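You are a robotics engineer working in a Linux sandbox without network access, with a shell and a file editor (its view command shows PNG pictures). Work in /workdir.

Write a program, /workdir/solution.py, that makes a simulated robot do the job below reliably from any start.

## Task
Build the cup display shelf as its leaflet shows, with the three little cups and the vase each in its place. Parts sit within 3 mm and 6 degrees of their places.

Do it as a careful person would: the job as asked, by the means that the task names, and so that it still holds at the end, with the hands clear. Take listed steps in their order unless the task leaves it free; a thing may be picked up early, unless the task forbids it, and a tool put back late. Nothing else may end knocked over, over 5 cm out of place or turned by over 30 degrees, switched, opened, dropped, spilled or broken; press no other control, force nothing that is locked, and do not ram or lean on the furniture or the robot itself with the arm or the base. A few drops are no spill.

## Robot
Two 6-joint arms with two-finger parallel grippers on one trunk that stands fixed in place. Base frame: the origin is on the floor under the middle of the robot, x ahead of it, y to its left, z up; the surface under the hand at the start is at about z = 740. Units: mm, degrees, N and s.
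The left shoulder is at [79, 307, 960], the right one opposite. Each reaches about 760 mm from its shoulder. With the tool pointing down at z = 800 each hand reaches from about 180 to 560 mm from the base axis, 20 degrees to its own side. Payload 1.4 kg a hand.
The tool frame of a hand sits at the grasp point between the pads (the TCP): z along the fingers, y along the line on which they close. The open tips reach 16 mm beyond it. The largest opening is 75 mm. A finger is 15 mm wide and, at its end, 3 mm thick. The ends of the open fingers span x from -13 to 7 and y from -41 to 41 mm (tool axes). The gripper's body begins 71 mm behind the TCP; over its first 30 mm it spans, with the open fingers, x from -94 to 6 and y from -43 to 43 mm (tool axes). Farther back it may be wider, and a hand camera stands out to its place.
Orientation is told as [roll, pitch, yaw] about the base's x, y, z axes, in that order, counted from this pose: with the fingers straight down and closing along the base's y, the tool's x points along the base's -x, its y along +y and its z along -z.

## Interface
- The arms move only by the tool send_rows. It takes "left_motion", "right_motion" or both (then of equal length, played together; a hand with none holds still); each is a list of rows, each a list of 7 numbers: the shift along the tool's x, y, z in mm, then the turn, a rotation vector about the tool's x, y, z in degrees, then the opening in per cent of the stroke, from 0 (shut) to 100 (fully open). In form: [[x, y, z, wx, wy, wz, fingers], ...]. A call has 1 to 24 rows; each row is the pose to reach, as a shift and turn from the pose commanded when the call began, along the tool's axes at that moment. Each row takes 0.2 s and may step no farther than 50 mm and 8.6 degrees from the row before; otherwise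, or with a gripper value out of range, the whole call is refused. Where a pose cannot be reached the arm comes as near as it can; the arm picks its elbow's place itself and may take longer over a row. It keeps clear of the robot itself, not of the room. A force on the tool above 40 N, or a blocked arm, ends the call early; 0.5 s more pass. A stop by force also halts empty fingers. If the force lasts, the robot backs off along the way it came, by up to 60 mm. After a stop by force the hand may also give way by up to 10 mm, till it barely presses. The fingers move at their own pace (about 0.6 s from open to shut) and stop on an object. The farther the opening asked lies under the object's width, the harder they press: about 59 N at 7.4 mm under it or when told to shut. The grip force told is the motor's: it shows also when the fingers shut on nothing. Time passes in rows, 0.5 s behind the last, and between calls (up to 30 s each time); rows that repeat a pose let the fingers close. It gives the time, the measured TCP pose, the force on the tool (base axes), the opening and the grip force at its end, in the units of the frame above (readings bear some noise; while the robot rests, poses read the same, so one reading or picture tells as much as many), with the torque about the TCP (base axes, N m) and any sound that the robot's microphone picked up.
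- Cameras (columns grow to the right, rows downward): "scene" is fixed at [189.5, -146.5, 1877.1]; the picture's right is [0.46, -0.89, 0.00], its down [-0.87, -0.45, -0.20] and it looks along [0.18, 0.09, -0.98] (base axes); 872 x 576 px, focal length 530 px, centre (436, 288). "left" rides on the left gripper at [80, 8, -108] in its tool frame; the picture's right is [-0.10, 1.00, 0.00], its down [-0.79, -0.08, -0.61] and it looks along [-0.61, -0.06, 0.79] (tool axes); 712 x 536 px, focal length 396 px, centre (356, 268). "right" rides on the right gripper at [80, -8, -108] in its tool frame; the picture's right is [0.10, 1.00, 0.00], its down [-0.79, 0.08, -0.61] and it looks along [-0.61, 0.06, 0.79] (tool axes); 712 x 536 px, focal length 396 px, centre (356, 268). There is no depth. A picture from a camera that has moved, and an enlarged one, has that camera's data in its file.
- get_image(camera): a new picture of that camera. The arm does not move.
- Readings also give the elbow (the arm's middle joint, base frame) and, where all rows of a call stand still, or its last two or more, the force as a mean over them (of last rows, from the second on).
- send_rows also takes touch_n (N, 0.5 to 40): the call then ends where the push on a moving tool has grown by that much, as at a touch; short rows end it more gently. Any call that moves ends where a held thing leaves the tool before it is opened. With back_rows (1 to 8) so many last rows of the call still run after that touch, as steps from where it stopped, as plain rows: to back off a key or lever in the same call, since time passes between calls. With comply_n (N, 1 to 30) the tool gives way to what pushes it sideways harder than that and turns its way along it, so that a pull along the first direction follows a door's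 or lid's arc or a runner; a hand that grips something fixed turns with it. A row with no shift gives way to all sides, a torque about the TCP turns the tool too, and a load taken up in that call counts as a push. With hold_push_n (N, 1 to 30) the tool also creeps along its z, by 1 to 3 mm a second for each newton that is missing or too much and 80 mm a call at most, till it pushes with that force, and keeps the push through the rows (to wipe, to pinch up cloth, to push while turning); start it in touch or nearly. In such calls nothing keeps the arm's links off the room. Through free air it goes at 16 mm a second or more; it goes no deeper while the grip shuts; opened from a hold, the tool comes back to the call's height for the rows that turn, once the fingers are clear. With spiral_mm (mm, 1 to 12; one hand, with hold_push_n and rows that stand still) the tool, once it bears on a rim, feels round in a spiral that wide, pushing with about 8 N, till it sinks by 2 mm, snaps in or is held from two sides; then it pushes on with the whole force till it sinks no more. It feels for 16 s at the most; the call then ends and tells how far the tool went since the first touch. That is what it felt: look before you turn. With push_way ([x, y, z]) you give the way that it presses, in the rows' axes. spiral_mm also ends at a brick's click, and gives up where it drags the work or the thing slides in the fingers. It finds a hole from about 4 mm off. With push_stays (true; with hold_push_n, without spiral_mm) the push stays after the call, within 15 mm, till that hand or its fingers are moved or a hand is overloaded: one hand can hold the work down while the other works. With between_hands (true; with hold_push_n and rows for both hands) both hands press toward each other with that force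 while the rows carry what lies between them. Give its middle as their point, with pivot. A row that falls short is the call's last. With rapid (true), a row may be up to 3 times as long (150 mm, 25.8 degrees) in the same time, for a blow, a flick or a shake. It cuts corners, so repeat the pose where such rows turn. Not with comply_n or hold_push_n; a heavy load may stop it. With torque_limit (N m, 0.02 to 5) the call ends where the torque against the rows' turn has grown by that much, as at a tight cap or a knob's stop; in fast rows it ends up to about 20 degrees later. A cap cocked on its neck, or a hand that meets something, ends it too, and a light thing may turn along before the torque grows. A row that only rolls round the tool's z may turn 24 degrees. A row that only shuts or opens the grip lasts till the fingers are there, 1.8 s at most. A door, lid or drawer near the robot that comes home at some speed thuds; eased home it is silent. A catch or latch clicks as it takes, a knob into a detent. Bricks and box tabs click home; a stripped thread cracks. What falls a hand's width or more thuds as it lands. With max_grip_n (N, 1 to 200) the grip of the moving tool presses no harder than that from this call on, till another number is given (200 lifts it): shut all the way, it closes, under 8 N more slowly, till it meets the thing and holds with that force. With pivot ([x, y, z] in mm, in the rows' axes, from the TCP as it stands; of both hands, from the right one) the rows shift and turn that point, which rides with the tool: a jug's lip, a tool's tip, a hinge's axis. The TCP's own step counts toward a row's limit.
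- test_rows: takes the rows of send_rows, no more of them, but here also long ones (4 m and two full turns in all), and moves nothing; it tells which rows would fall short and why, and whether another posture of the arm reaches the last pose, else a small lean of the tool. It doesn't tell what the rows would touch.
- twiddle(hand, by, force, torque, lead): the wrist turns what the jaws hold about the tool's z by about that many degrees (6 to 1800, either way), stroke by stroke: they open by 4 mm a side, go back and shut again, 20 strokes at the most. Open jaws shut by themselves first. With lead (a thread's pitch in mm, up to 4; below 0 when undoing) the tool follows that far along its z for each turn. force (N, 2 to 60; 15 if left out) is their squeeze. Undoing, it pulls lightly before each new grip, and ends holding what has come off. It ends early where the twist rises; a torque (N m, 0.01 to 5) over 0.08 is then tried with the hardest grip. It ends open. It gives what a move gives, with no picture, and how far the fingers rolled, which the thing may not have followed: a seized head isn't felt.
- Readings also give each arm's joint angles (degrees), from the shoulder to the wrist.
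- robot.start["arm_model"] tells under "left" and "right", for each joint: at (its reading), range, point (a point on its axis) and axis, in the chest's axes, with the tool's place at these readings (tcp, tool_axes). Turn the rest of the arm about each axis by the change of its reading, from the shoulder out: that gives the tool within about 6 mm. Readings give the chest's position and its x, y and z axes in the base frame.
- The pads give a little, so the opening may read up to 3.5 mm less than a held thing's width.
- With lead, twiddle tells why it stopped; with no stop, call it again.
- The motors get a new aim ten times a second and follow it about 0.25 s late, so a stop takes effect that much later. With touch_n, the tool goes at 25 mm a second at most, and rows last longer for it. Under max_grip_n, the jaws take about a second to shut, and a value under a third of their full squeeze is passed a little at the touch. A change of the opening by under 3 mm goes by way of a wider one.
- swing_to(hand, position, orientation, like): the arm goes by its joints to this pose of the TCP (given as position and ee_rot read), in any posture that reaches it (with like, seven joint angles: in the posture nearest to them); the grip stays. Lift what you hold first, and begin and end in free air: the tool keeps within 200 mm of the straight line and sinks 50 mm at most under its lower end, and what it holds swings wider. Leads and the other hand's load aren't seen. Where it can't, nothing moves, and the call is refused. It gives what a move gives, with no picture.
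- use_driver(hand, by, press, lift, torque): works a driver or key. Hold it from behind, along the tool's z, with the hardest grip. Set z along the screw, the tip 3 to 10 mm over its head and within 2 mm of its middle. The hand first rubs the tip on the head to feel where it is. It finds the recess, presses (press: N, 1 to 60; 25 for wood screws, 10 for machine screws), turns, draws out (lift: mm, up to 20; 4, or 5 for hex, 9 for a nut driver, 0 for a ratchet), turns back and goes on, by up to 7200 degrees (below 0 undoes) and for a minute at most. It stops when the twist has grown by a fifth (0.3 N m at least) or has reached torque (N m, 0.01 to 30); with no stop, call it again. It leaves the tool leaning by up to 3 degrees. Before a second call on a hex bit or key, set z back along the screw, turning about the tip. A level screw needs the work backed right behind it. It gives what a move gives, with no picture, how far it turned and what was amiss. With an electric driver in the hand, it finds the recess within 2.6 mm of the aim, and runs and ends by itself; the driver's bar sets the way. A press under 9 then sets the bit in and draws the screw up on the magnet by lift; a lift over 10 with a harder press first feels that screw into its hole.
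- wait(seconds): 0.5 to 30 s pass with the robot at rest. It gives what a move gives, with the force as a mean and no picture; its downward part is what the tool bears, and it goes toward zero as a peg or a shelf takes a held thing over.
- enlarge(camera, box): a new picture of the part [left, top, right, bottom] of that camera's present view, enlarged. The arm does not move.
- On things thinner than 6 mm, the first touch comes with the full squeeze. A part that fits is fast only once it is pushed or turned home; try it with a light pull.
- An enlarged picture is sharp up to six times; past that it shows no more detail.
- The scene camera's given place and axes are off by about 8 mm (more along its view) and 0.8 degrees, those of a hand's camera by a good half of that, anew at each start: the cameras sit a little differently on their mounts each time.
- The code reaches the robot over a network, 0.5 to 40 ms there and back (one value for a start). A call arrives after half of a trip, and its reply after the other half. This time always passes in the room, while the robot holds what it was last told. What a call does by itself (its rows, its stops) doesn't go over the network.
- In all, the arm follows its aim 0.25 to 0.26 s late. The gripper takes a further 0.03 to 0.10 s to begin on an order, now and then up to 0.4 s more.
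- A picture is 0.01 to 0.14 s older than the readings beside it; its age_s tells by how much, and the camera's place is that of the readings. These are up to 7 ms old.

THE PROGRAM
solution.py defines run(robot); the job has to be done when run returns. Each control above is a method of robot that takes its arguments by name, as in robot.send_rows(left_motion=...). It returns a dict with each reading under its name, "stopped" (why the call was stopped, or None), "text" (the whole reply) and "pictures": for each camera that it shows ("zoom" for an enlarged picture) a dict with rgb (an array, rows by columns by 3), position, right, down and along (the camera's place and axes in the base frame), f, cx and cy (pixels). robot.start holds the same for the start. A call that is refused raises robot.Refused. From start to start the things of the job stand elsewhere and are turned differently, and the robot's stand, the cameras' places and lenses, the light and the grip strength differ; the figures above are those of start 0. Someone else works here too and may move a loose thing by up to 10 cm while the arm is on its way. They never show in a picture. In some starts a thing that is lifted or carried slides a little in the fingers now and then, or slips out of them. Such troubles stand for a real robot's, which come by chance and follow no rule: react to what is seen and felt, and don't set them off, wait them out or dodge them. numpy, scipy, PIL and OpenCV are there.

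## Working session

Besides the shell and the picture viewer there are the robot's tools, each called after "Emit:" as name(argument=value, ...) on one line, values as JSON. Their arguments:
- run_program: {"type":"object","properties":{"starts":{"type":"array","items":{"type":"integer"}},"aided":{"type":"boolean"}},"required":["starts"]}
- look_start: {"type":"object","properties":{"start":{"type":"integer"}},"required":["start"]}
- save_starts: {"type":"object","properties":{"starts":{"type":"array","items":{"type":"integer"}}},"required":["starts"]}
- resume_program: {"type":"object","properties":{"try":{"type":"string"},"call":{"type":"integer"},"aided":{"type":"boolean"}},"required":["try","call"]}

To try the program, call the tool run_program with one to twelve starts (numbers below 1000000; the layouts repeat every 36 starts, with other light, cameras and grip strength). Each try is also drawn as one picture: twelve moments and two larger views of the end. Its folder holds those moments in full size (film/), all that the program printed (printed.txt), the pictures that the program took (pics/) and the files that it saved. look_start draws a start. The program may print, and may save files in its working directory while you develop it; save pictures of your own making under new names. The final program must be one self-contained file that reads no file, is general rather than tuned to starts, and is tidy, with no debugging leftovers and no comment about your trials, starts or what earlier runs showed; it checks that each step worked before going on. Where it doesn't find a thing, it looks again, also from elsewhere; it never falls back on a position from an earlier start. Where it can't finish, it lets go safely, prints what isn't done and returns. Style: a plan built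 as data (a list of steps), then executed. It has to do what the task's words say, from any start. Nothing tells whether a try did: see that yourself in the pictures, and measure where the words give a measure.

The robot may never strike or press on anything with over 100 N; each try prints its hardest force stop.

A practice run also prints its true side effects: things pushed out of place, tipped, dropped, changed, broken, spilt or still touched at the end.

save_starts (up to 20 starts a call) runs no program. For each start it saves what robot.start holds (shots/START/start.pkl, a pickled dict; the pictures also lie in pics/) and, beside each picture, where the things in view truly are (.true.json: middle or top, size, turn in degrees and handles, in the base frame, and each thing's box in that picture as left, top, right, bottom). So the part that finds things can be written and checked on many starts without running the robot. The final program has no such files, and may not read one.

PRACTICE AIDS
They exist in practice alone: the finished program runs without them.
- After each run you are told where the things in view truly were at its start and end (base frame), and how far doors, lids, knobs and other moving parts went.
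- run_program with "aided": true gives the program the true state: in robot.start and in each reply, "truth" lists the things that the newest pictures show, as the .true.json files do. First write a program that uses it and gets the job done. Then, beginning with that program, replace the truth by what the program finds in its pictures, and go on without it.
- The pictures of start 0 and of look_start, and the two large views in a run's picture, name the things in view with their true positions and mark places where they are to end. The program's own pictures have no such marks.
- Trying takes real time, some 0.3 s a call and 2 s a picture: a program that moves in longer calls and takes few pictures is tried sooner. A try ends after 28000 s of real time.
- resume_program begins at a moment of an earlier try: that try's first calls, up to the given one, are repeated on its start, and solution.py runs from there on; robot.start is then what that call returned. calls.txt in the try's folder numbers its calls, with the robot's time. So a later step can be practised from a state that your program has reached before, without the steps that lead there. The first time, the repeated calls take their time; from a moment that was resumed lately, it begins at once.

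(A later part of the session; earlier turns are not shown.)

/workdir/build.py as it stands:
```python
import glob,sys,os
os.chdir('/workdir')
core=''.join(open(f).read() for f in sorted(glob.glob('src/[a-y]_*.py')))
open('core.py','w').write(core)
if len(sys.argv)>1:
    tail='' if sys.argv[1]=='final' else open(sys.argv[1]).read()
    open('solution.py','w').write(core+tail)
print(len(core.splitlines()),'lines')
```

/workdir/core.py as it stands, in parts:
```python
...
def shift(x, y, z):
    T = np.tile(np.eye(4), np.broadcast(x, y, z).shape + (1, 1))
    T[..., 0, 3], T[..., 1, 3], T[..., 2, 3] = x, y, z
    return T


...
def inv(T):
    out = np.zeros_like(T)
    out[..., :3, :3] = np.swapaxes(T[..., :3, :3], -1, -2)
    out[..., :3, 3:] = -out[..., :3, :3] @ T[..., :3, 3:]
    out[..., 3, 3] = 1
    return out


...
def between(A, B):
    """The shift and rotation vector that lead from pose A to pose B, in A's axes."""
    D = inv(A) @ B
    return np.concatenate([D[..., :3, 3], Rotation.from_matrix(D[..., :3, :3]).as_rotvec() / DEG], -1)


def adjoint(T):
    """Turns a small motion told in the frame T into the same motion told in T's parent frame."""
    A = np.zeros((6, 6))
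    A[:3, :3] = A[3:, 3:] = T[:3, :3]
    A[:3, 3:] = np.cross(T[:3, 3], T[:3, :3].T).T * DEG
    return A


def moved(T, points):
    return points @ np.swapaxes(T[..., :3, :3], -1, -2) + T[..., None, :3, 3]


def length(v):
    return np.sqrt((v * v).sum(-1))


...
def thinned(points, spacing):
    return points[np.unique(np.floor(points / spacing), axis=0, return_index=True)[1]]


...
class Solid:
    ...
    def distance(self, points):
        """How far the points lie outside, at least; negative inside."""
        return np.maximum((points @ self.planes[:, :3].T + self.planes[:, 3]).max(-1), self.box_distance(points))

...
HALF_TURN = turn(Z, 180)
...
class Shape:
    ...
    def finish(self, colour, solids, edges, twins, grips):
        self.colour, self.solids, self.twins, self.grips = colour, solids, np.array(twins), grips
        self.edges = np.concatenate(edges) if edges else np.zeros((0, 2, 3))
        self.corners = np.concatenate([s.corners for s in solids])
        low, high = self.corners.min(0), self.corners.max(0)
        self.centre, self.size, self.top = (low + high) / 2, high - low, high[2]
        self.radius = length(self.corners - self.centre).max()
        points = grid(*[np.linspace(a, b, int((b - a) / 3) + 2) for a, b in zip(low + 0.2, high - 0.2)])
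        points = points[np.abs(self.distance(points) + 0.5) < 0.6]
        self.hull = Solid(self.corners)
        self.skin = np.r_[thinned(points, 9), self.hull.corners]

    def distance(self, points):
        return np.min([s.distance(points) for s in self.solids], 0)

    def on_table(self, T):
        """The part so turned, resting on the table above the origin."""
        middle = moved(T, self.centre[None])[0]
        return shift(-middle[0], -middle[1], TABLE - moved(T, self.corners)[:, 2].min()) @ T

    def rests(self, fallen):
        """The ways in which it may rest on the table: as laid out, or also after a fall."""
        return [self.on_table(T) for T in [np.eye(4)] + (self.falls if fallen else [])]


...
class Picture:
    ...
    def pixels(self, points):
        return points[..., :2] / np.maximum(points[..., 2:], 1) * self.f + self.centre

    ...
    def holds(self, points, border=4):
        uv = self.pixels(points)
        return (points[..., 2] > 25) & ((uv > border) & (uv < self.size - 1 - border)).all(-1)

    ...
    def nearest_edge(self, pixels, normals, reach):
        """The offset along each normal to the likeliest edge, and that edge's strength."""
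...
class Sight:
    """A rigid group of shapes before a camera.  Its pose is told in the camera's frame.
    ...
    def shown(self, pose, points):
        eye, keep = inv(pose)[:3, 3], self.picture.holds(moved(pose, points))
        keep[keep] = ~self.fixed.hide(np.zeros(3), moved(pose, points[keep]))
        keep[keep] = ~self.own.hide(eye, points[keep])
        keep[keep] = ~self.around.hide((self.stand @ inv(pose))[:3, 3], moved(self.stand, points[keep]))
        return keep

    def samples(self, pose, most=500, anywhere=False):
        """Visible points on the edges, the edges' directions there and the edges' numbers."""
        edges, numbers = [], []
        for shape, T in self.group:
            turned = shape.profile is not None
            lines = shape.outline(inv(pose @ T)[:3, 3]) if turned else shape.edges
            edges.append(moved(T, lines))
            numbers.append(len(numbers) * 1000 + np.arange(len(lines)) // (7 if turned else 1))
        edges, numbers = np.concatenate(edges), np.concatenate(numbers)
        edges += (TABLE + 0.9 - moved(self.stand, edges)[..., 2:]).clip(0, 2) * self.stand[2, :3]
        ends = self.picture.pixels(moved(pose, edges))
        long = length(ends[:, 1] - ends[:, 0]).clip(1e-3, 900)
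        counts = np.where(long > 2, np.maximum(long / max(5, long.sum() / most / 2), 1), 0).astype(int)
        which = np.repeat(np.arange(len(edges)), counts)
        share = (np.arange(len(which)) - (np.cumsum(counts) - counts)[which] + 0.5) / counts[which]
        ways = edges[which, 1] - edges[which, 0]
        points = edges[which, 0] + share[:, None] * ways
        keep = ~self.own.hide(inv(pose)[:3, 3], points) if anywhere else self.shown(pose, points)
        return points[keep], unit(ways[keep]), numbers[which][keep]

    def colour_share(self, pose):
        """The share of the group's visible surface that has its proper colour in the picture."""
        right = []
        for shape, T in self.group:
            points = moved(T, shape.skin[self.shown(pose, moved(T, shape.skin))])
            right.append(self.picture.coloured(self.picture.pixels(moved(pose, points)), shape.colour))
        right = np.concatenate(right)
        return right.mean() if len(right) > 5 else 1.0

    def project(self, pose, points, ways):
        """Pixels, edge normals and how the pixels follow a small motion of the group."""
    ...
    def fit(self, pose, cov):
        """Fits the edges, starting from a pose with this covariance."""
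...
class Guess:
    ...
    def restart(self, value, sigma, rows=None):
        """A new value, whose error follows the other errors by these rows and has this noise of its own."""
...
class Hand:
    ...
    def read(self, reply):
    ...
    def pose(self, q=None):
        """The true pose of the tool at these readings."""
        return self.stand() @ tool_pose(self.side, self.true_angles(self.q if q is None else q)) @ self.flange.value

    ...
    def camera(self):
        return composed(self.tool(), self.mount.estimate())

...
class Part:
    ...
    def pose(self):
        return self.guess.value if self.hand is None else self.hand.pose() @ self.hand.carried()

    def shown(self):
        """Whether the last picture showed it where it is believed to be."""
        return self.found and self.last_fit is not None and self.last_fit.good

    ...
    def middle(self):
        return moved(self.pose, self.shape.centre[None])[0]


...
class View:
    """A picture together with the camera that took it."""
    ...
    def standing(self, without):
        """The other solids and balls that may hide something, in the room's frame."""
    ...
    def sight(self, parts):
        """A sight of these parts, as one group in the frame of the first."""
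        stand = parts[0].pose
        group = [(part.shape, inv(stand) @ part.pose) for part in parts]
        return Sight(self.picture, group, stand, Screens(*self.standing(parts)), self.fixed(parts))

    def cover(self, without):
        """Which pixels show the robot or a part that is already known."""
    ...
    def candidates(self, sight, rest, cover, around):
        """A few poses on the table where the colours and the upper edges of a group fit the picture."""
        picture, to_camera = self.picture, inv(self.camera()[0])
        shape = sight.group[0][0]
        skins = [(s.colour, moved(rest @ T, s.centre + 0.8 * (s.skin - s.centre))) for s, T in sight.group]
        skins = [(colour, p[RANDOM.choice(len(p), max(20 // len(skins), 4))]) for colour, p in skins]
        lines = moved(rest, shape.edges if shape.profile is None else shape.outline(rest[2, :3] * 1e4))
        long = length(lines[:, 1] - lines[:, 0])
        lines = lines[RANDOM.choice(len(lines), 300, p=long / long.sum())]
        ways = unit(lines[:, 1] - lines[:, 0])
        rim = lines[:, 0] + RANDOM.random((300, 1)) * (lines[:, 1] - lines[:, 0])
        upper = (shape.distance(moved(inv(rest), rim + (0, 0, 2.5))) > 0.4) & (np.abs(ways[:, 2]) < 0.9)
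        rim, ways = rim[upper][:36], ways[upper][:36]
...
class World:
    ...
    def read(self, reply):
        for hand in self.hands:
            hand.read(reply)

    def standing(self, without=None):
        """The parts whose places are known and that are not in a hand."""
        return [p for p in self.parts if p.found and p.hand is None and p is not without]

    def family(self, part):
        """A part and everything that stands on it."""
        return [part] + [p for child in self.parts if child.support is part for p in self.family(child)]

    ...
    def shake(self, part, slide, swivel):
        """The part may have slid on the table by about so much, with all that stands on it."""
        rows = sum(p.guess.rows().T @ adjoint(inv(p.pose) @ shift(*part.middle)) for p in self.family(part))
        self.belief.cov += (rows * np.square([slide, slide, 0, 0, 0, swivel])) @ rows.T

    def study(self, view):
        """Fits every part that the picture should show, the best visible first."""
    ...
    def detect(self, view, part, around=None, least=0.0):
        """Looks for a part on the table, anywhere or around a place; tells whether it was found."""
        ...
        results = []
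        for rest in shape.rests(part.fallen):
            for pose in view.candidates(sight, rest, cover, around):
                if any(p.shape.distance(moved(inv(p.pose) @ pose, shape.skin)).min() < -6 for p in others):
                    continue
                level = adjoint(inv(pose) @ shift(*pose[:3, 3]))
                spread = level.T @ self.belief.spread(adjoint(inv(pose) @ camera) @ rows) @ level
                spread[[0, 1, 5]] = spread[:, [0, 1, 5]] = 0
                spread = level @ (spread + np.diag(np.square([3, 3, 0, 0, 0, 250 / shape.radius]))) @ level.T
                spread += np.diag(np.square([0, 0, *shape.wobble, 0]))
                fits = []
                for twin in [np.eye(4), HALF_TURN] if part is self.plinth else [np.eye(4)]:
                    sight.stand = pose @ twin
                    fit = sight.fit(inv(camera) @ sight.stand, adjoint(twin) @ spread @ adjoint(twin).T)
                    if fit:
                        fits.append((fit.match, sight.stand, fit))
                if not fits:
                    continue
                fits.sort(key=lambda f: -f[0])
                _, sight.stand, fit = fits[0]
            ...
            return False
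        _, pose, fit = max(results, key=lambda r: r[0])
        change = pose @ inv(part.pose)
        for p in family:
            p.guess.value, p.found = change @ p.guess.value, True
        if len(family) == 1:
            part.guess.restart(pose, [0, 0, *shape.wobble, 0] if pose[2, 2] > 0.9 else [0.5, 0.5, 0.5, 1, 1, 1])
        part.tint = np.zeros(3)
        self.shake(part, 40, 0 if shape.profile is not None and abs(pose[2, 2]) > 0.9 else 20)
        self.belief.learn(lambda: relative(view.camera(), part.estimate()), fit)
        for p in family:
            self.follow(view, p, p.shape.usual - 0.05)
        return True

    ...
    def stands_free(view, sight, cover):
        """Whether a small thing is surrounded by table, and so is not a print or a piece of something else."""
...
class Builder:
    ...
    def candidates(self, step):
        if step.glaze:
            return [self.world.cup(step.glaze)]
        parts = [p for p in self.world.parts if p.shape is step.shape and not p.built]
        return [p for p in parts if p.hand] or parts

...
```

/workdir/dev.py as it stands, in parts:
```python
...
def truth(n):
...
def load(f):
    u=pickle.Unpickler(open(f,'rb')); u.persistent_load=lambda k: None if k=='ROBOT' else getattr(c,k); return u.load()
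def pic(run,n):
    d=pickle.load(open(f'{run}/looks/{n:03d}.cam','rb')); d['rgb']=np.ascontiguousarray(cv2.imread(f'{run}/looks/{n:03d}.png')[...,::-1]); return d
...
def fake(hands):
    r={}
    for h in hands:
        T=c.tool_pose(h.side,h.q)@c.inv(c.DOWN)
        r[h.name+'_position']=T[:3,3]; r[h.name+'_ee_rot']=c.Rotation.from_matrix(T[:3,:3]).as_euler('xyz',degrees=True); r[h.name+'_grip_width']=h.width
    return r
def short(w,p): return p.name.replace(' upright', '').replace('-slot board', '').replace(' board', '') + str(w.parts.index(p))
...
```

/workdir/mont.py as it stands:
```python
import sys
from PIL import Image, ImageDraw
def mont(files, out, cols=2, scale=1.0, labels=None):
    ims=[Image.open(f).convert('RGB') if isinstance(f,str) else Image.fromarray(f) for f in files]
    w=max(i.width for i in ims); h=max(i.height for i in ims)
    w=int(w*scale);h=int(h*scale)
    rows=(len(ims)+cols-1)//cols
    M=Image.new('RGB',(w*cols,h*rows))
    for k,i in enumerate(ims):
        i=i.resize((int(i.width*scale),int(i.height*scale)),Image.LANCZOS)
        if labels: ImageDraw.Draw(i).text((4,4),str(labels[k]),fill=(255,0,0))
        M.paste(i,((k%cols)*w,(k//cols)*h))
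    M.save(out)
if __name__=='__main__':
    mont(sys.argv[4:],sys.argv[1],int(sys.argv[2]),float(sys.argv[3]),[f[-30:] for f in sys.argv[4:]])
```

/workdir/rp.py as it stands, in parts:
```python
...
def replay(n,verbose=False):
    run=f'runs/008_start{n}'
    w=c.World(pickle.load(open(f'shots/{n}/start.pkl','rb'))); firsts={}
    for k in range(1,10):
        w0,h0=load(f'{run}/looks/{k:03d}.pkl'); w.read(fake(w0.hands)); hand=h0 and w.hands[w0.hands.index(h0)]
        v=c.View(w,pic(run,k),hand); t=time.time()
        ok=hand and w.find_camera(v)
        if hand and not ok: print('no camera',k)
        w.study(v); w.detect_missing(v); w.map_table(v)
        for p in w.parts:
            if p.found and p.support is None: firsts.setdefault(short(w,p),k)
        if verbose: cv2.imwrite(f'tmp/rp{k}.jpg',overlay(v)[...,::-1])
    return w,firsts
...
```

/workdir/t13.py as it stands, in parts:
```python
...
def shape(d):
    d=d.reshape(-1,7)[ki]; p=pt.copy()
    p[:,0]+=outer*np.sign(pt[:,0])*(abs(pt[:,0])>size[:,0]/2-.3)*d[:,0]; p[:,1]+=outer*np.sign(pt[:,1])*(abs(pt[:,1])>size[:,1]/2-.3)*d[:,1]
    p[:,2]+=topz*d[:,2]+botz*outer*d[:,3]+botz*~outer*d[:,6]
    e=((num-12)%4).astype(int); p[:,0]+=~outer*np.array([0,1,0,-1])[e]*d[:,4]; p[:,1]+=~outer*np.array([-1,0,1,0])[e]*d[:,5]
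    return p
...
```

View /workdir/tmp/m.jpg

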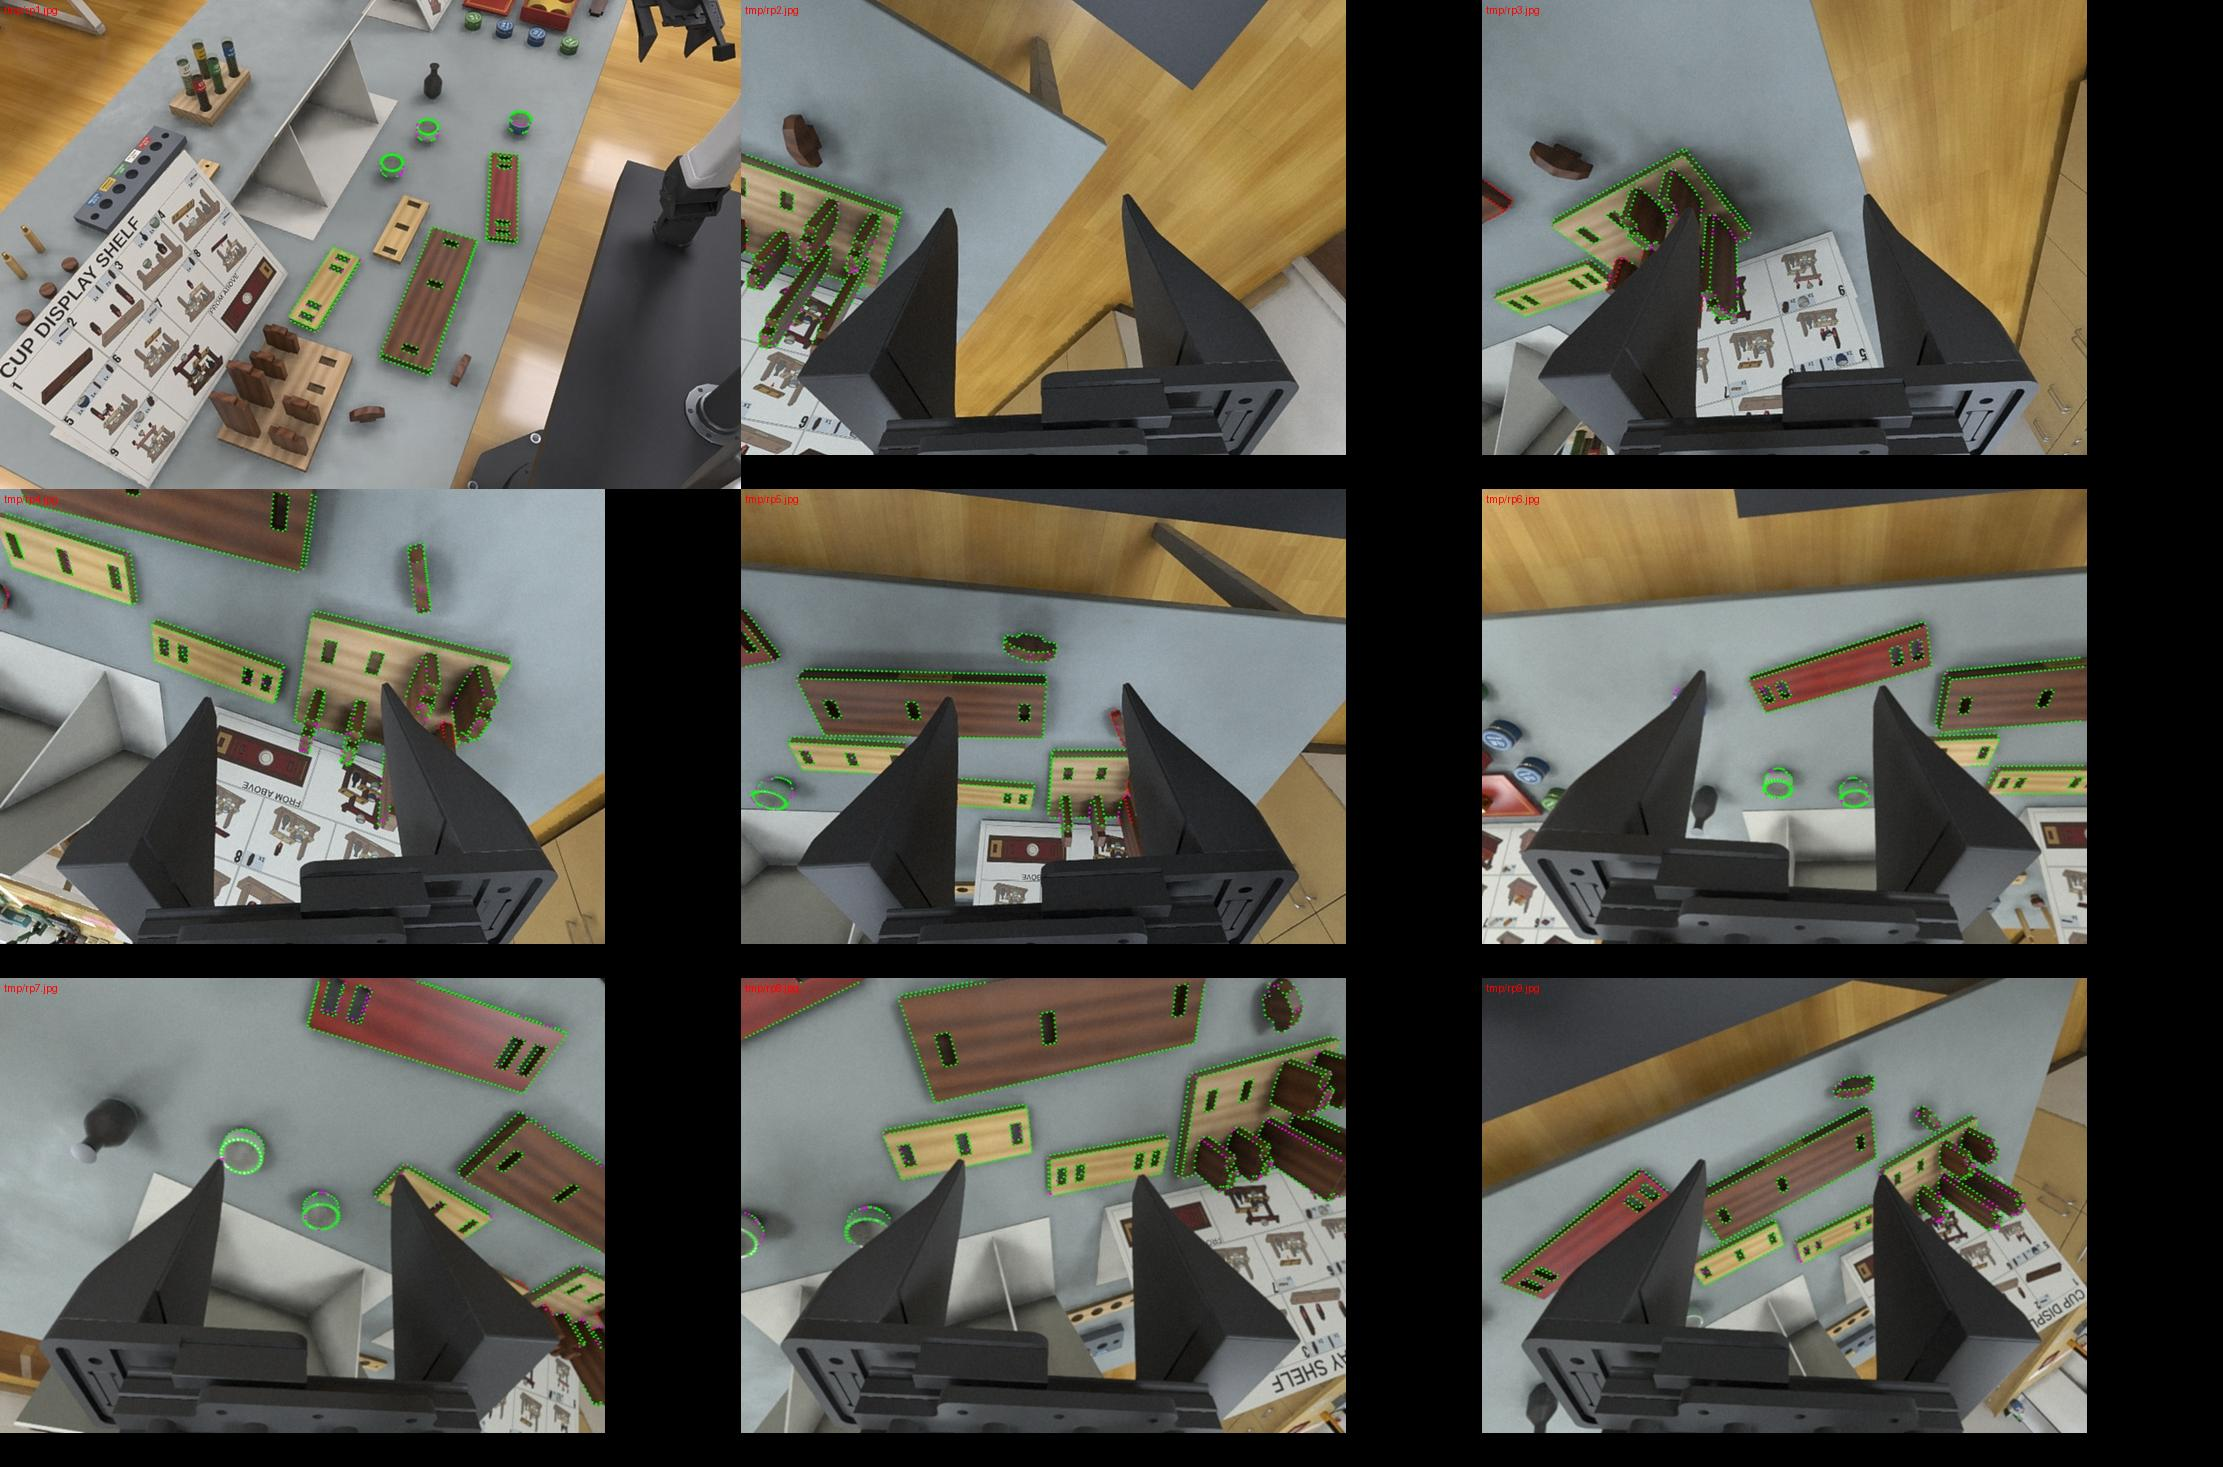

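```bash
cd /workdir; cat > bench.py <<'EOF'
"""builds for each survey look a world in which all parts are at their right places"""
import sys,time; from dev import *; from rp import replay
import io
class P(pickle.Pickler):
    def persistent_id(s,o):
        if isinstance(o,c.Shape): return next(k for k,v in vars(c).items() if v is o and k.isupper())
for n in map(int,sys.argv[1:]):
    run=f'runs/008_start{n}'; w,_=replay(n); T=truth(n)
    # gauge
    d=[]; 
    for p in w.parts:
        if p.found and p.support is None and p.shape in(c.FOUR_SLOT,c.THREE_SLOT,c.PLINTH):
            d.append(p.pose[:3,3]-[t for s,t in T if s==p.name][0][:3,3])
    d=np.mean(d,0); d[2]=0
    if (w.plinth.pose[:3,0]@[t for s,t in T if s=='plinth'][0][:3,0])<0: w.plinth.guess.value=w.plinth.pose@c.HALF_TURN
    for p in w.parts:
        if not p.found and p.support is None:
            cand=[t for s,t in T if s==p.name and all(c.length((q.pose-t)[:2,3]-d[:2])>30 for q in w.parts if q.found and q.shape is p.shape)]
            if not cand: print(n,'no truth for',p.name); continue
            ch=c.shift(*d)@cand[0]@c.inv(p.pose)
            for q in w.family(p): q.guess.value=ch@q.guess.value; q.found=True
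            if p is not w.holder: p.guess.restart(p.pose,[0,0,*p.shape.wobble,0])
            w.shake(p,4,2)
    for rep in range(2):
      for k in range(1,10):
        w0,h0=load(f'{run}/looks/{k:03d}.pkl'); w.read(fake(w0.hands)); hand=h0 and w.hands[w0.hands.index(h0)]
        v=c.View(w,pic(run,k),hand); w.study(v)
        if rep:
            with open(f'tmp/bench_{n}_{k}.pkl','wb') as f: P(f).dump((w,hand))
    print(n,[short(w,p) for p in w.parts if not p.found])
EOF
cat > b2.py <<'EOF'
import sys,time,collections; from dev import *
names=sys.argv[1].split(','); tot=collections.Counter()
for n in map(int,sys.argv[2:]):
    for k in range(1,10):
        w,h=load(f'tmp/bench_{n}_{k}.pkl'); d=pic(f'runs/008_start{n}',k); v=c.View(w,d,h); C=v.camera()[0]
        for i,p in enumerate(w.parts):
            if p.support or not p.found or p.name not in names: continue
            s=v.sight(w.family(p)); T=c.inv(C)@p.pose
            if not v.picture.holds(c.moved(T,p.shape.centre[None]))[0]: continue
            cnt=len(s.samples(T)[0]); whole=len(c.Sight(v.picture,s.group).samples(T,anywhere=True)[0])
            if cnt<0.75*whole: continue
            w2,h2=load(f'tmp/bench_{n}_{k}.pkl'); p2=w2.parts[i]; v2=c.View(w2,d,h2)
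            for q in w2.family(p2): q.found=False
            t=time.time(); ok=w2.detect(v2,p2); t=time.time()-t
            err=c.length((p2.pose-p.pose)[:3,3]); tot[p.name,'scene' if k==1 else 'hand',ok and err<6]+=1
            if ok and err<6: continue
            f=s.fit(T,np.diag([.5,.5,.5,.2,.2,.2])**2)
            for q in w.family(p): q.found=False
            cov=v.cover([]); cand=v.candidates(s,p.shape.rests(False)[0],cov,None)
            for q in w.family(p): q.found=True
            print(n,k,short(w,p),'WRONG %.0f'%err if ok else 'miss','far %.0f n%d/%d'%(T[2,3],cnt,whole),'match %.2f col %.2f'%(f.match,s.colour_share(T)) if f else None,'free',w.stands_free(v,s,cov),'cand',['%.0f/%.0f'%(c.length((x-p.pose)[:2,3]),c.between(p.pose,x)[5]) for x in cand])
print(sorted(tot.items()))
EOF
export OMP_NUM_THREADS=1; python bench.py 0 1 2 3 4 5 > tmp/a.txt & python bench.py 6 7 8 9 10 11 > tmp/b.txt; wait; cat tmp/a.txt tmp/b.txt; python b2.py holder,vase 0 1 2 3 4 5 6 7 8 9 10 11 > tmp/a.txt &  python b2.py crest 0 1 2 3 4 5 6 7 8 9 10 11 > tmp/b.txt; wait; cat tmp/a.txt tmp/b.txt
```

```text
0 []
1 no truth for crest
1 ['crest13']
2 []
3 []
4 []
5 []
6 []
7 []
8 []
9 []
10 []
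11 []
0 1 vase5 miss far 1156 n26/26 match 0.77 col 0.83 free True cand ['1/14']
0 4 holder1 miss far 355 n470/502 match 0.85 col 0.94 free True cand ['3/180', '64/1', '67/180']
0 5 holder1 miss far 514 n353/459 match 0.88 col 0.87 free True cand ['1/-1']
0 6 vase5 miss far 551 n28/28 match 0.93 col 0.85 free True cand ['1/-151', '45/-168']
1 1 vase5 miss far 1929 n6/8 None free True cand ['1/-75', '508/-161', '489/-171']
1 6 vase5 miss far 324 n64/64 match 0.62 col 0.83 free True cand ['1/-159', '24/30']
1 9 vase5 WRONG 13 far 296 n67/73 match 0.80 col 0.75 free True cand ['1/-48', '512/47', '504/-131']
2 1 vase5 miss far 1303 n25/25 match 0.96 col 0.89 free True cand ['1/144', '25/98']
2 3 holder1 miss far 324 n400/525 match 0.94 col 0.96 free True cand ['49/76']
2 6 vase5 miss far 527 n39/42 match 0.90 col 0.81 free True cand ['1/13', '34/-73']
2 9 holder1 miss far 558 n420/450 match 0.82 col 0.93 free True cand ['1/-1']
3 1 holder1 miss far 1524 n305/305 match 0.83 col 0.99 free True cand ['1/-0']
3 1 vase5 miss far 1500 n28/28 match 0.75 col 0.84 free True cand ['1/179']
3 3 holder1 miss far 343 n462/533 match 0.91 col 0.96 free True cand ['2/-1']
3 9 holder1 miss far 574 n352/450 match 0.90 col 0.95 free True cand ['9/179', '60/90']
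4 1 holder1 miss far 1215 n296/296 match 0.79 col 0.96 free True cand ['7/-174']
4 1 vase5 miss far 1135 n26/26 match 0.77 col 0.84 free True cand ['1/98']
4 6 vase5 miss far 525 n38/38 match 0.95 col 0.78 free True cand ['0/-139', '29/-172']
4 7 vase5 WRONG 7 far 410 n68/68 match 0.87 col 0.84 free True cand ['2/-113']
5 1 holder1 miss far 1258 n380/379 match 0.87 col 0.95 free True cand ['7/0']
5 1 vase5 miss far 1629 n12/12 match 1.00 col 0.76 free True cand ['1/-99', '35/-27']
5 3 holder1 miss far 375 n476/515 match 0.89 col 0.97 free True cand ['1/-179']
5 5 vase5 miss far 646 n24/24 match 1.00 col 0.86 free True cand ['1/35']
5 8 vase5 WRONG 10 far 375 n71/71 match 0.87 col 0.79 free True cand ['1/-73', '22/71', '27/22']
6 1 vase5 miss far 1625 n9/9 None free True cand ['1/-73', '24/-105']
6 2 holder1 miss far 401 n461/532 match 0.94 col 0.93 free True cand ['1/-1']
7 1 holder1 miss far 1040 n454/454 match 0.84 col 0.97 free True cand ['1/179']
7 1 vase5 miss far 1448 n12/12 match 1.00 col 0.79 free True cand ['2/-157', '822/39']
7 7 vase5 miss far 368 n70/70 match 0.63 col 0.68 free True cand ['1/-33', '29/-86']
7 8 holder1 miss far 469 n354/458 match 0.84 col 0.93 free True cand ['10/2', '67/85']
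7 9 holder1 miss far 652 n309/375 match 0.75 col 0.94 free True cand ['0/-1']
9 1 vase5 miss far 2156 n8/8 None free True cand ['311/-73', '2/83', '299/171']
10 1 vase5 miss far 1184 n24/24 match 0.79 col 0.87 free True cand ['1/-31']
11 1 holder1 miss far 1573 n292/292 match 0.83 col 0.96 free True cand ['3/-3']
11 1 vase5 miss far 1471 n26/26 match 0.73 col 0.86 free True cand ['2/-44', '398/169', '267/33']
11 3 holder1 miss far 394 n499/538 match 0.93 col 0.98 free True cand ['1/-1']
11 6 vase5 miss far 508 n39/48 match 0.85 col 0.92 free True cand ['1/-75', '24/-121']
[(('holder', 'hand', False), 11), (('holder', 'hand', np.True_), 9), (('holder', 'scene', False), 5), (('holder', 'scene', np.True_), 4), (('vase', 'hand', False), 10), (('vase', 'hand', np.True_), 17), (('vase', 'scene', False), 11)]
0 1 crest12 miss far 1211 n20/20 match 0.95 col 0.85 free True cand ['1/2', '318/47', '254/-156']
0 1 crest13 miss far 1160 n18/18 match 0.89 col 0.74 free True cand ['1/177', '475/-155', '395/127']
0 2 crest12 miss far 454 n34/34 match 0.82 col 0.62 free True cand ['0/180', '17/-13', '231/-23']
0 3 crest12 miss far 314 n63/63 match 0.81 col 0.52 free True cand ['1/-1', '311/-41', '16/-9']
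0 4 crest12 miss far 354 n47/48 match 0.81 col 0.61 free True cand ['2/-1', '310/28', '383/-36']
0 5 crest13 miss far 438 n35/35 match 0.86 col 0.60 free True cand ['1/-179', '314/-90', '379/-142']
0 9 crest12 miss far 613 n20/24 match 0.80 col 0.80 free True cand ['1/178', '266/-8', '284/4']
0 9 crest13 miss far 492 n36/39 match 0.97 col 0.67 free True cand ['1/180', '463/75', '498/54']
1 1 crest12 miss far 1829 n18/23 match 0.83 col 0.79 free True cand ['2/-179', '273/-8', '355/-36']
1 2 crest12 miss far 449 n41/45 match 0.85 col 0.70 free True cand ['0/3', '312/-89', '332/135']
1 4 crest12 miss far 326 n58/58 match 0.79 col 0.61 free True cand ['2/-3', '205/-77', '323/99']
1 8 crest12 miss far 393 n37/37 match 0.86 col 0.48 free False cand ['0/-2', '16/-3', '381/51']
1 9 crest12 miss far 481 n34/37 match 0.88 col 0.48 free True cand ['1/1', '247/35', '266/51']
2 1 crest12 miss far 1604 n24/26 match 0.79 col 0.50 free True cand ['1/-3', '409/-49', '441/-54']
2 3 crest13 miss far 351 n49/50 match 0.84 col 0.91 free True cand ['8/-169', '14/-178', '278/70']
2 5 crest12 miss far 455 n37/37 match 0.92 col 0.81 free True cand ['1/2', '192/-61', '194/-60']
2 9 crest12 miss far 465 n40/44 match 0.82 col 0.61 free True cand ['1/2', '427/-80', '415/116']
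3 1 crest12 miss far 1476 n20/20 match 0.80 col 0.61 free True cand ['3/-2', '461/-1', '472/-137']
3 1 crest13 miss far 1546 n25/25 match 0.76 col 0.70 free True cand ['2/-178', '305/-94', '242/-99']
3 2 crest13 miss far 522 n29/30 match 0.86 col 0.72 free True cand ['1/-179', '16/168', '313/-90']
3 3 crest13 miss far 387 n48/48 match 0.85 col 0.68 free True cand ['1/-179', '218/93', '161/119']
3 9 crest12 miss far 482 n38/38 match 0.92 col 0.57 free True cand ['0/-179', '386/-45', '411/-42']
4 1 crest12 miss far 1252 n21/21 match 0.76 col 0.77 free True cand ['3/180', '249/55', '187/-127']
4 1 crest13 miss far 1147 n20/20 match 0.95 col 0.75 free True cand ['1/-2', '438/-141', '411/84']
4 2 crest12 miss far 562 n23/23 match 0.91 col 0.67 free True cand ['2/180', '360/-159', '354/-164']
4 9 crest13 miss far 408 n37/37 match 1.00 col 0.65 free True cand ['1/1', '400/14', '394/-163']
5 1 crest12 miss far 1155 n30/30 match 0.83 col 0.70 free True cand ['2/178', '275/-38', '260/-97']
5 1 crest13 miss far 1243 n25/25 match 0.84 col 0.72 free True cand ['1/-1', '367/-177', '16/167']
5 2 crest12 miss far 509 n27/27 match 0.85 col 0.73 free True cand ['1/-0', '16/-175', '271/23']
6 1 crest12 miss far 1356 n25/25 match 0.80 col 0.74 free True cand ['1/-177', '219/-1', '329/-3']
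6 1 crest13 miss far 1264 n28/28 match 0.82 col 0.50 free True cand ['389/156', '435/-76', '512/-88']
6 2 crest13 miss far 466 n36/39 match 0.92 col 0.71 free True cand ['1/-1', '265/-49', '497/-5']
6 9 crest12 miss far 634 n24/29 match 0.88 col 0.71 free True cand ['1/-177', '175/44', '198/26']
7 1 crest12 miss far 1009 n35/35 match 0.86 col 0.67 free True cand ['1/-1', '278/58', '323/63']
7 1 crest13 miss far 1050 n30/30 match 0.83 col 0.81 free True cand ['2/-178', '495/33', '486/82']
7 9 crest12 miss far 551 n23/23 match 0.78 col 0.58 free True cand ['3/2', '335/142', '353/-17']
7 9 crest13 miss far 455 n42/42 match 0.79 col 0.62 free True cand ['1/-2', '488/132', '406/112']
8 2 crest12 miss far 441 n39/39 match 0.95 col 0.62 free True cand ['1/-2', '16/178', '162/-166']
8 5 crest12 miss far 437 n37/38 match 0.81 col 0.53 free True cand ['0/1', '119/46', '185/49']
8 9 crest13 miss far 481 n32/32 match 0.81 col 0.76 free True cand ['10/3', '6/180', '409/-88']
9 1 crest12 miss far 1601 n25/28 match 0.80 col 0.77 free True cand ['1/2', '18/-91']
9 3 crest13 miss far 401 n36/47 match 0.89 col 0.84 free True cand ['2/-5', '148/-150', '137/143']
9 4 crest13 miss far 461 n34/34 match 0.88 col 0.58 free True cand ['8/180', '91/-106', '124/156']
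9 8 crest13 miss far 458 n33/33 match 0.91 col 0.61 free True cand ['2/-2', '227/-14', '18/-8']
9 9 crest12 miss far 425 n36/36 match 0.81 col 0.67 free True cand ['0/-2', '395/151', '409/138']
9 9 crest13 miss far 634 n21/22 match 0.90 col 0.85 free True cand ['11/-1', '165/-179', '210/-21']
10 1 crest12 miss far 1056 n22/22 match 0.95 col 0.89 free True cand ['1/-180', '433/-67', '433/130']
10 1 crest13 miss far 1104 n25/25 match 0.92 col 0.81 free True cand ['1/179', '315/-44', '123/-38']
10 2 crest12 miss far 324 n59/59 match 0.86 col 0.61 free True cand ['1/-0', '173/177', '16/-164']
10 3 crest13 miss far 447 n37/37 match 0.73 col 0.87 free True cand ['0/1', '139/-129', '16/-6']
10 4 crest13 miss far 410 n48/53 match 0.90 col 0.67 free False cand ['1/2', '209/48', '199/-131']
10 5 crest12 miss far 354 n53/53 match 0.89 col 0.66 free True cand ['2/3', '18/169', '79/-170']
10 9 crest12 miss far 454 n25/33 match 0.72 col 0.68 free True cand ['14/-176', '452/-27', '424/158']
10 9 crest13 miss far 700 n29/31 match 0.76 col 0.79 free True cand ['4/-161', '13/34', '18/-139']
11 1 crest12 miss far 1527 n21/21 match 0.86 col 0.71 free True cand ['0/178', '502/-95', '447/83']
11 1 crest13 miss far 1471 n18/18 match 0.83 col 0.69 free True cand ['1/-179', '489/113', '493/41']
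[(('crest', 'hand', False), 37), (('crest', 'hand', np.True_), 24), (('crest', 'scene', False), 19), (('crest', 'scene', np.True_), 2)]
```

```bash
cd /workdir; cat > b3.py <<'EOF'
import sys; from dev import *
out=[]
for a in sys.argv[1:]:
    n,k,i=map(int,a.split(','))
    w,h=load(f'tmp/bench_{n}_{k}.pkl'); d=pic(f'runs/008_start{n}',k); v=c.View(w,d,h); p=w.parts[i]
    def crop(v,p):
        uv=v.picture.pixels(c.moved(c.inv(v.camera()[0]),p.middle[None]))[0]; S=4; R=55
        M=np.float32([[S,0,-S*(uv[0]-R)],[0,S,-S*(uv[1]-R)]]); img=cv2.warpAffine(v.picture.rgb,M,(2*R*S,2*R*S),flags=cv2.INTER_CUBIC)
        s=v.sight([p]); T=c.inv(v.camera()[0])@p.pose; pts,ww,_=s.samples(T); u,nn,_=s.project(T,pts,ww); o,st=v.picture.nearest_edge(u,nn,2.)
        for x,a,b in zip(u,o,st): cv2.circle(img,tuple((M@[*x,1]).astype(int)),2,(0,255,0) if abs(a)<1.2 and b>.3 else (255,0,255),-1)
        return img
    a=crop(v,p); old=p.pose
    for q in w.family(p): q.found=False
    print(w.detect(v,p),(p.pose-old)[:3,3]); out.append(np.r_[a,crop(v,p)])
cv2.imwrite('tmp/m.png',np.concatenate(out,1)[...,::-1])
EOF
export OMP_NUM_THREADS=1; python b3.py 1,9,5 5,8,5 7,7,5 0,3,12 1,8,12
```

```text
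True [ 1.42 -0.23  0.03]
True [ 8.73  5.52 -0.08]
False [0. 0. 0.]
False [0. 0. 0.]
False [0. 0. 0.]
```

View /workdir/tmp/m.png

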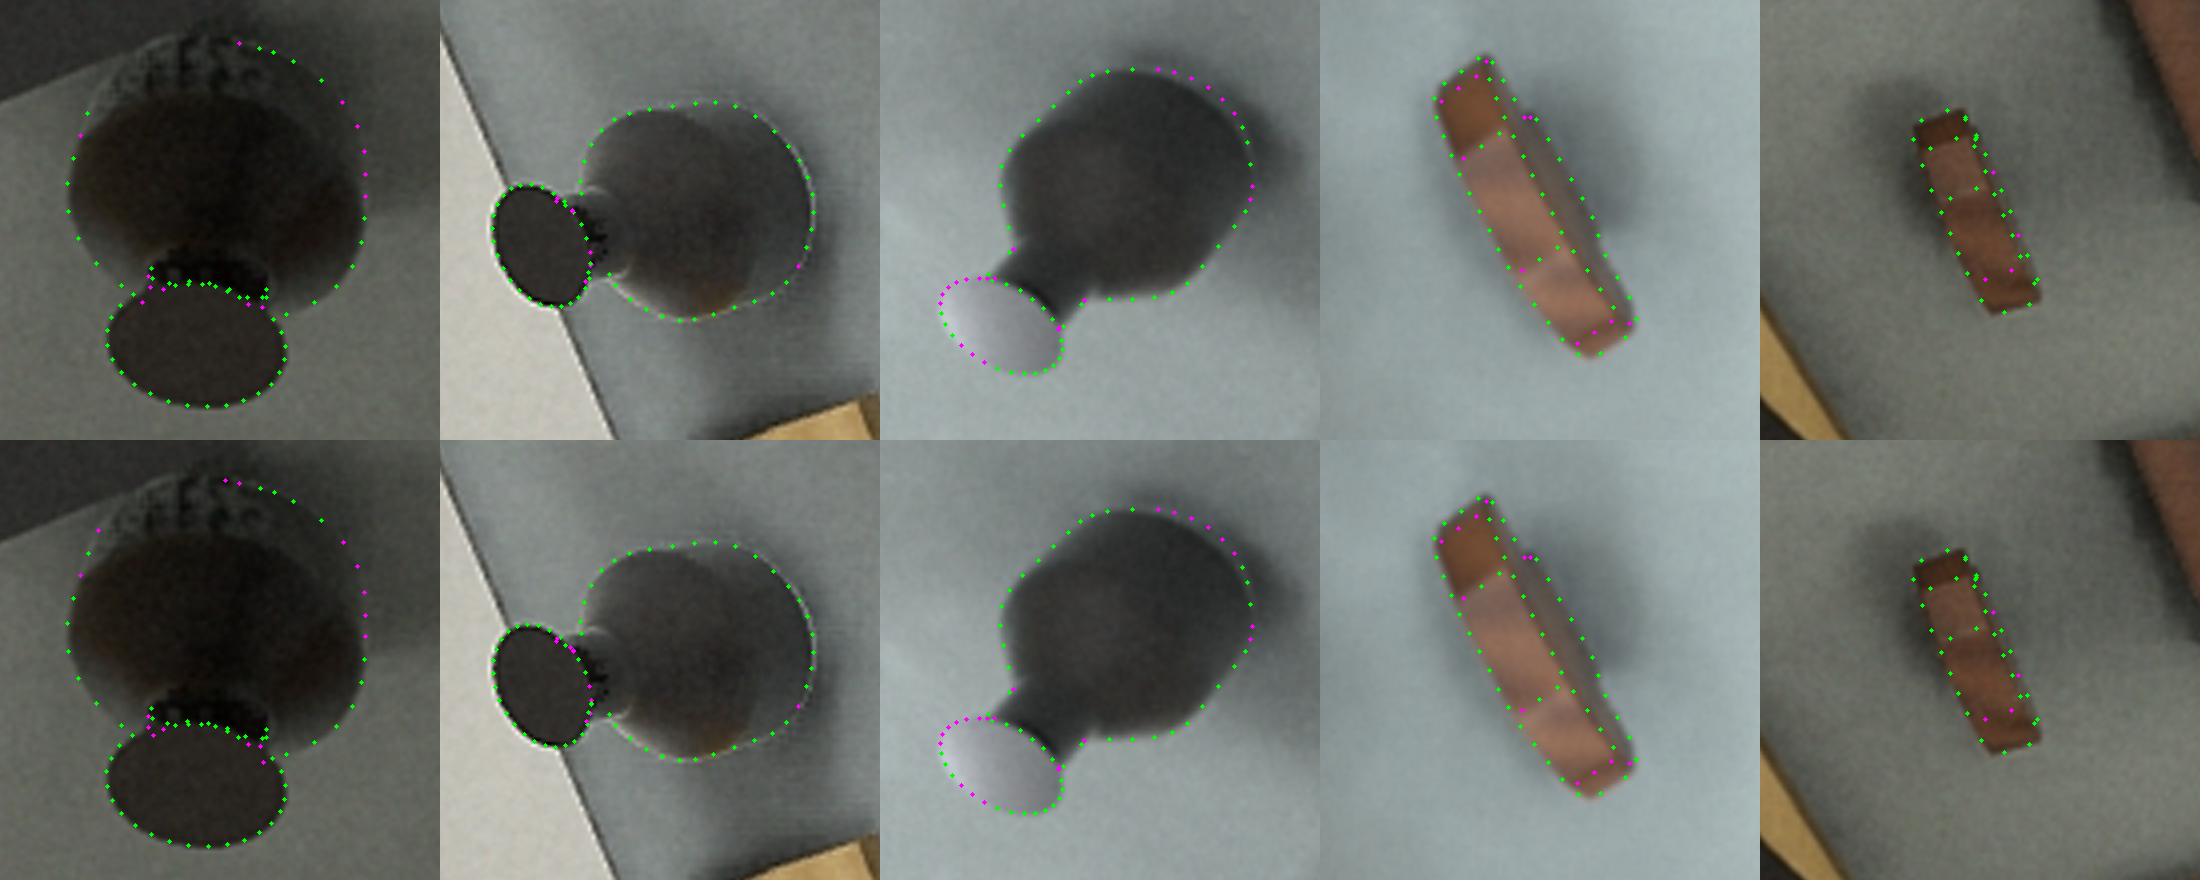

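```bash
cd /workdir; python - <<'EOF'
import re
def sub(f,a,b,n=1):
    s=open(f).read(); assert s.count(a)>=1,(f,a); assert n==0 or s.count(a)==n,(f,a,s.count(a)); open(f,'w').write(s.replace(a,b))
open('ed.py','w').write('''def sub(f,a,b,n=1):
    import glob
    f=glob.glob('/workdir/src/'+f+'_*.py')[0] if len(f)==1 else f
    s=open(f).read(); assert s.count(a)>=1,(f,a); assert n==0 or s.count(a)==n,(f,a,s.count(a)); open(f,'w').write(s.replace(a,b))
''')
EOF
python - <<'EOF'
import sys; sys.path.insert(0,'/workdir')
from ed import sub
sub('b',"""        self.skin = np.r_[thinned(points, 9), self.hull.corners]
""","""        self.skin = np.r_[thinned(points, 9), self.hull.corners]
        self.core = self.centre + 0.75 * (self.skin - self.centre)
""")
sub('c',"""            points = moved(T, shape.skin[self.shown(pose, moved(T, shape.skin))])
""","""            points = moved(T, shape.core[self.shown(pose, moved(T, shape.skin))])
""")
sub('c',"counts = np.where(long > 2, np.maximum(long / max(5, long.sum() / most / 2), 1), 0).astype(int)","counts = np.where(long > 1.2, np.maximum(long / max(4, long.sum() / most / 2), 1), 0).astype(int)")
sub('e',"skins = [(s.colour, moved(rest @ T, s.centre + 0.8 * (s.skin - s.centre))) for s, T in sight.group]","skins = [(s.colour, moved(rest @ T, s.core)) for s, T in sight.group]")
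sub('e',"""                spread = level @ (spread + np.diag(np.square([3, 3, 0, 0, 0, 250 / shape.radius]))) @ level.T""","""                spread = level @ (spread + np.diag(np.square([3, 3, 0, 0, 0, shape.swivel(pose)]))) @ level.T""")
sub('e',"self.shake(part, 40, 0 if shape.profile is not None and abs(pose[2, 2]) > 0.9 else 20)","self.shake(part, 40, 5 * shape.swivel(pose))")
sub('b',"""    def on_table(self, T):""","""    def swivel(self, pose):
        \"\"\"The turn on the table that moves its outline by a few millimetres; 0 if no turn shows.\"\"\"
        return 0 if self.profile is not None and abs(pose[2, 2]) > 0.9 else 250 / self.radius

    def on_table(self, T):""")
sub('e',"for twin in [np.eye(4), HALF_TURN] if part is self.plinth else [np.eye(4)]:","for twin in [np.eye(4), HALF_TURN] if len(shape.twins) == 1 else [np.eye(4)]:")
EOF
python build.py
cat > b4.py <<'EOF'
"""true / false detection statistics"""
import sys,time,collections; from dev import *
rows=[]
for n in map(int,sys.argv[2:]):
    for k in range(1,10):
        w,h=load(f'tmp/bench_{n}_{k}.pkl'); d=pic(f'runs/008_start{n}',k); v=c.View(w,d,h); C,crow=v.camera()
        for name in ('crest','vase','cup'):
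            ps=[p for p in w.parts if p.name==name and p.found]; poses=[p.pose for p in ps]; p=ps[0]; shape=p.shape
            for mode in (0,1):
                for q in ps: q.found=bool(mode)
                s=v.sight([p]); cover=v.cover([])
                for rest in shape.rests(bool(mode)):
                  for pose in v.candidates(s,rest,cover,None):
                    if any(q.shape.distance(c.moved(c.inv(q.pose)@pose,shape.skin)).min()<-6 for q in w.standing()): continue
                    level=c.adjoint(c.inv(pose)@c.shift(*pose[:3,3]))
                    sp=level@np.diag(np.square([3,3,.5,.1,.1,shape.swivel(pose)]))@level.T+np.diag(np.square([0,0,*shape.wobble,0]))
                    s.stand=pose; f=s.fit(c.inv(C)@pose,sp)
                    if not f: continue
                    whole=len(c.Sight(v.picture,s.group).samples(f.pose,anywhere=True)[0])
                    true=min(c.length((C@f.pose-t)[:2,3]) for t in poses)<5 and pose[2,2]>.9
                    rows.append((n,k,name,true,pose[2,2]>.9,f.match,f.count,whole,s.colour_share(f.pose),w.stands_free(v,s,cover),*(C@f.pose)[:2,3]))
            for q in ps: q.found=True
pickle.dump(rows,open(sys.argv[1],'wb'))
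EOF
export OMP_NUM_THREADS=1; time (python b4.py tmp/r1.pkl 0 2 3 4 5 6 & python b4.py tmp/r2.pkl 7 8 9 10 11; wait)
cat > b5.py <<'EOF'
from dev import *
R=pickle.load(open('tmp/r1.pkl','rb'))+pickle.load(open('tmp/r2.pkl','rb'))
for name in ('crest','vase','cup'):
    r=[x for x in R if x[2]==name and x[6]>.72*x[7]]
    t=np.array([(x[5],x[6],x[8],x[9]) for x in r if x[3]]); print(name,len(t),'true pct 5,10,25,50: match',np.percentile(t[:,0],[5,10,25,50]),'count',np.percentile(t[:,1],[5,10,25,50]),'col',np.percentile(t[:,2],[5,10,25,50]),'free',t[:,3].mean())
    f=sorted([x for x in r if not x[3] and x[9] and x[8]>.5],key=lambda x:-x[5]); print(' false',len(f),'of',len([x for x in r if not x[3]]))
    for x in f[:12]: print('   ',x[0],x[1],'up' if x[4] else 'fallen','m%.2f n%d col%.2f at %.0f %.0f'%(x[5],x[6],x[8],x[10],x[11]))
EOF
python b5.py
```

```text
1899 lines
crest 76 true pct 5,10,25,50: match [0.76 0.78 0.81 0.86] count [25.   27.5  35.75 48.5 ] col [0.93 0.94 0.98 1.  ] free 0.9868421052631579
 false 92 of 558
    11 9 up m0.74 n23 col0.69 at 719 75
    9 4 up m0.72 n39 col0.96 at 574 171
    11 9 up m0.68 n25 col0.77 at 720 51
    11 9 up m0.65 n23 col0.83 at 718 74
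    9 8 up m0.65 n37 col0.94 at 700 -14
    11 9 up m0.60 n25 col0.55 at 711 181
    11 2 up m0.57 n58 col0.73 at 294 353
    2 4 up m0.54 n85 col0.71 at 361 147
    4 9 up m0.54 n50 col0.77 at 349 29
    10 5 up m0.53 n64 col0.81 at 260 255
    3 4 up m0.53 n34 col0.62 at 674 72
    11 2 up m0.52 n64 col0.53 at 194 399
vase 35 true pct 5,10,25,50: match [0.7  0.72 0.79 0.83] count [41.1 43.4 54.5 65. ] col [0.81 0.85 0.93 0.97] free 1.0
 false 82 of 266
    9 8 fallen m0.41 n56 col0.94 at 764 -62
    5 5 up m0.25 n52 col0.87 at 644 -256
    6 1 up m0.24 n45 col1.00 at 391 -240
    9 1 up m0.21 n14 col0.91 at 469 -481
    5 1 up m0.21 n34 col0.93 at 617 -220
    5 5 up m0.20 n55 col0.86 at 610 -229
    3 8 fallen m0.19 n64 col0.81 at 682 -338
    11 4 fallen m0.18 n60 col1.00 at 755 -224
    10 3 fallen m0.18 n61 col0.72 at 599 342
    7 1 up m0.18 n56 col1.00 at 228 172
    8 6 up m0.16 n70 col0.92 at 441 -439
    10 4 up m0.16 n58 col0.74 at 772 -20
cup 112 true pct 5,10,25,50: match [0.63 0.67 0.75 0.87] count [65.55 70.   72.   81.  ] col [0.98 1.   1.   1.  ] free 0.9910714285714286
 false 446 of 877
    8 2 fallen m0.83 n30 col1.00 at 681 414
    4 2 fallen m0.79 n61 col1.00 at 656 409
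    0 1 up m0.77 n70 col1.00 at 551 -346
    8 3 fallen m0.76 n67 col0.95 at 691 367
    3 5 fallen m0.73 n66 col0.79 at 637 84
    9 3 fallen m0.64 n47 col0.79 at 659 333
    7 7 fallen m0.62 n42 col1.00 at 677 -487
    6 2 fallen m0.60 n63 col0.90 at 644 395
    3 1 up m0.60 n70 col1.00 at 440 -228
    7 4 fallen m0.57 n61 col1.00 at 687 175
    6 3 fallen m0.57 n68 col0.86 at 652 397
    3 5 fallen m0.57 n65 col0.87 at 623 86
real	1m27.949s
user	2m39.465s
sys	0m1.280s
```

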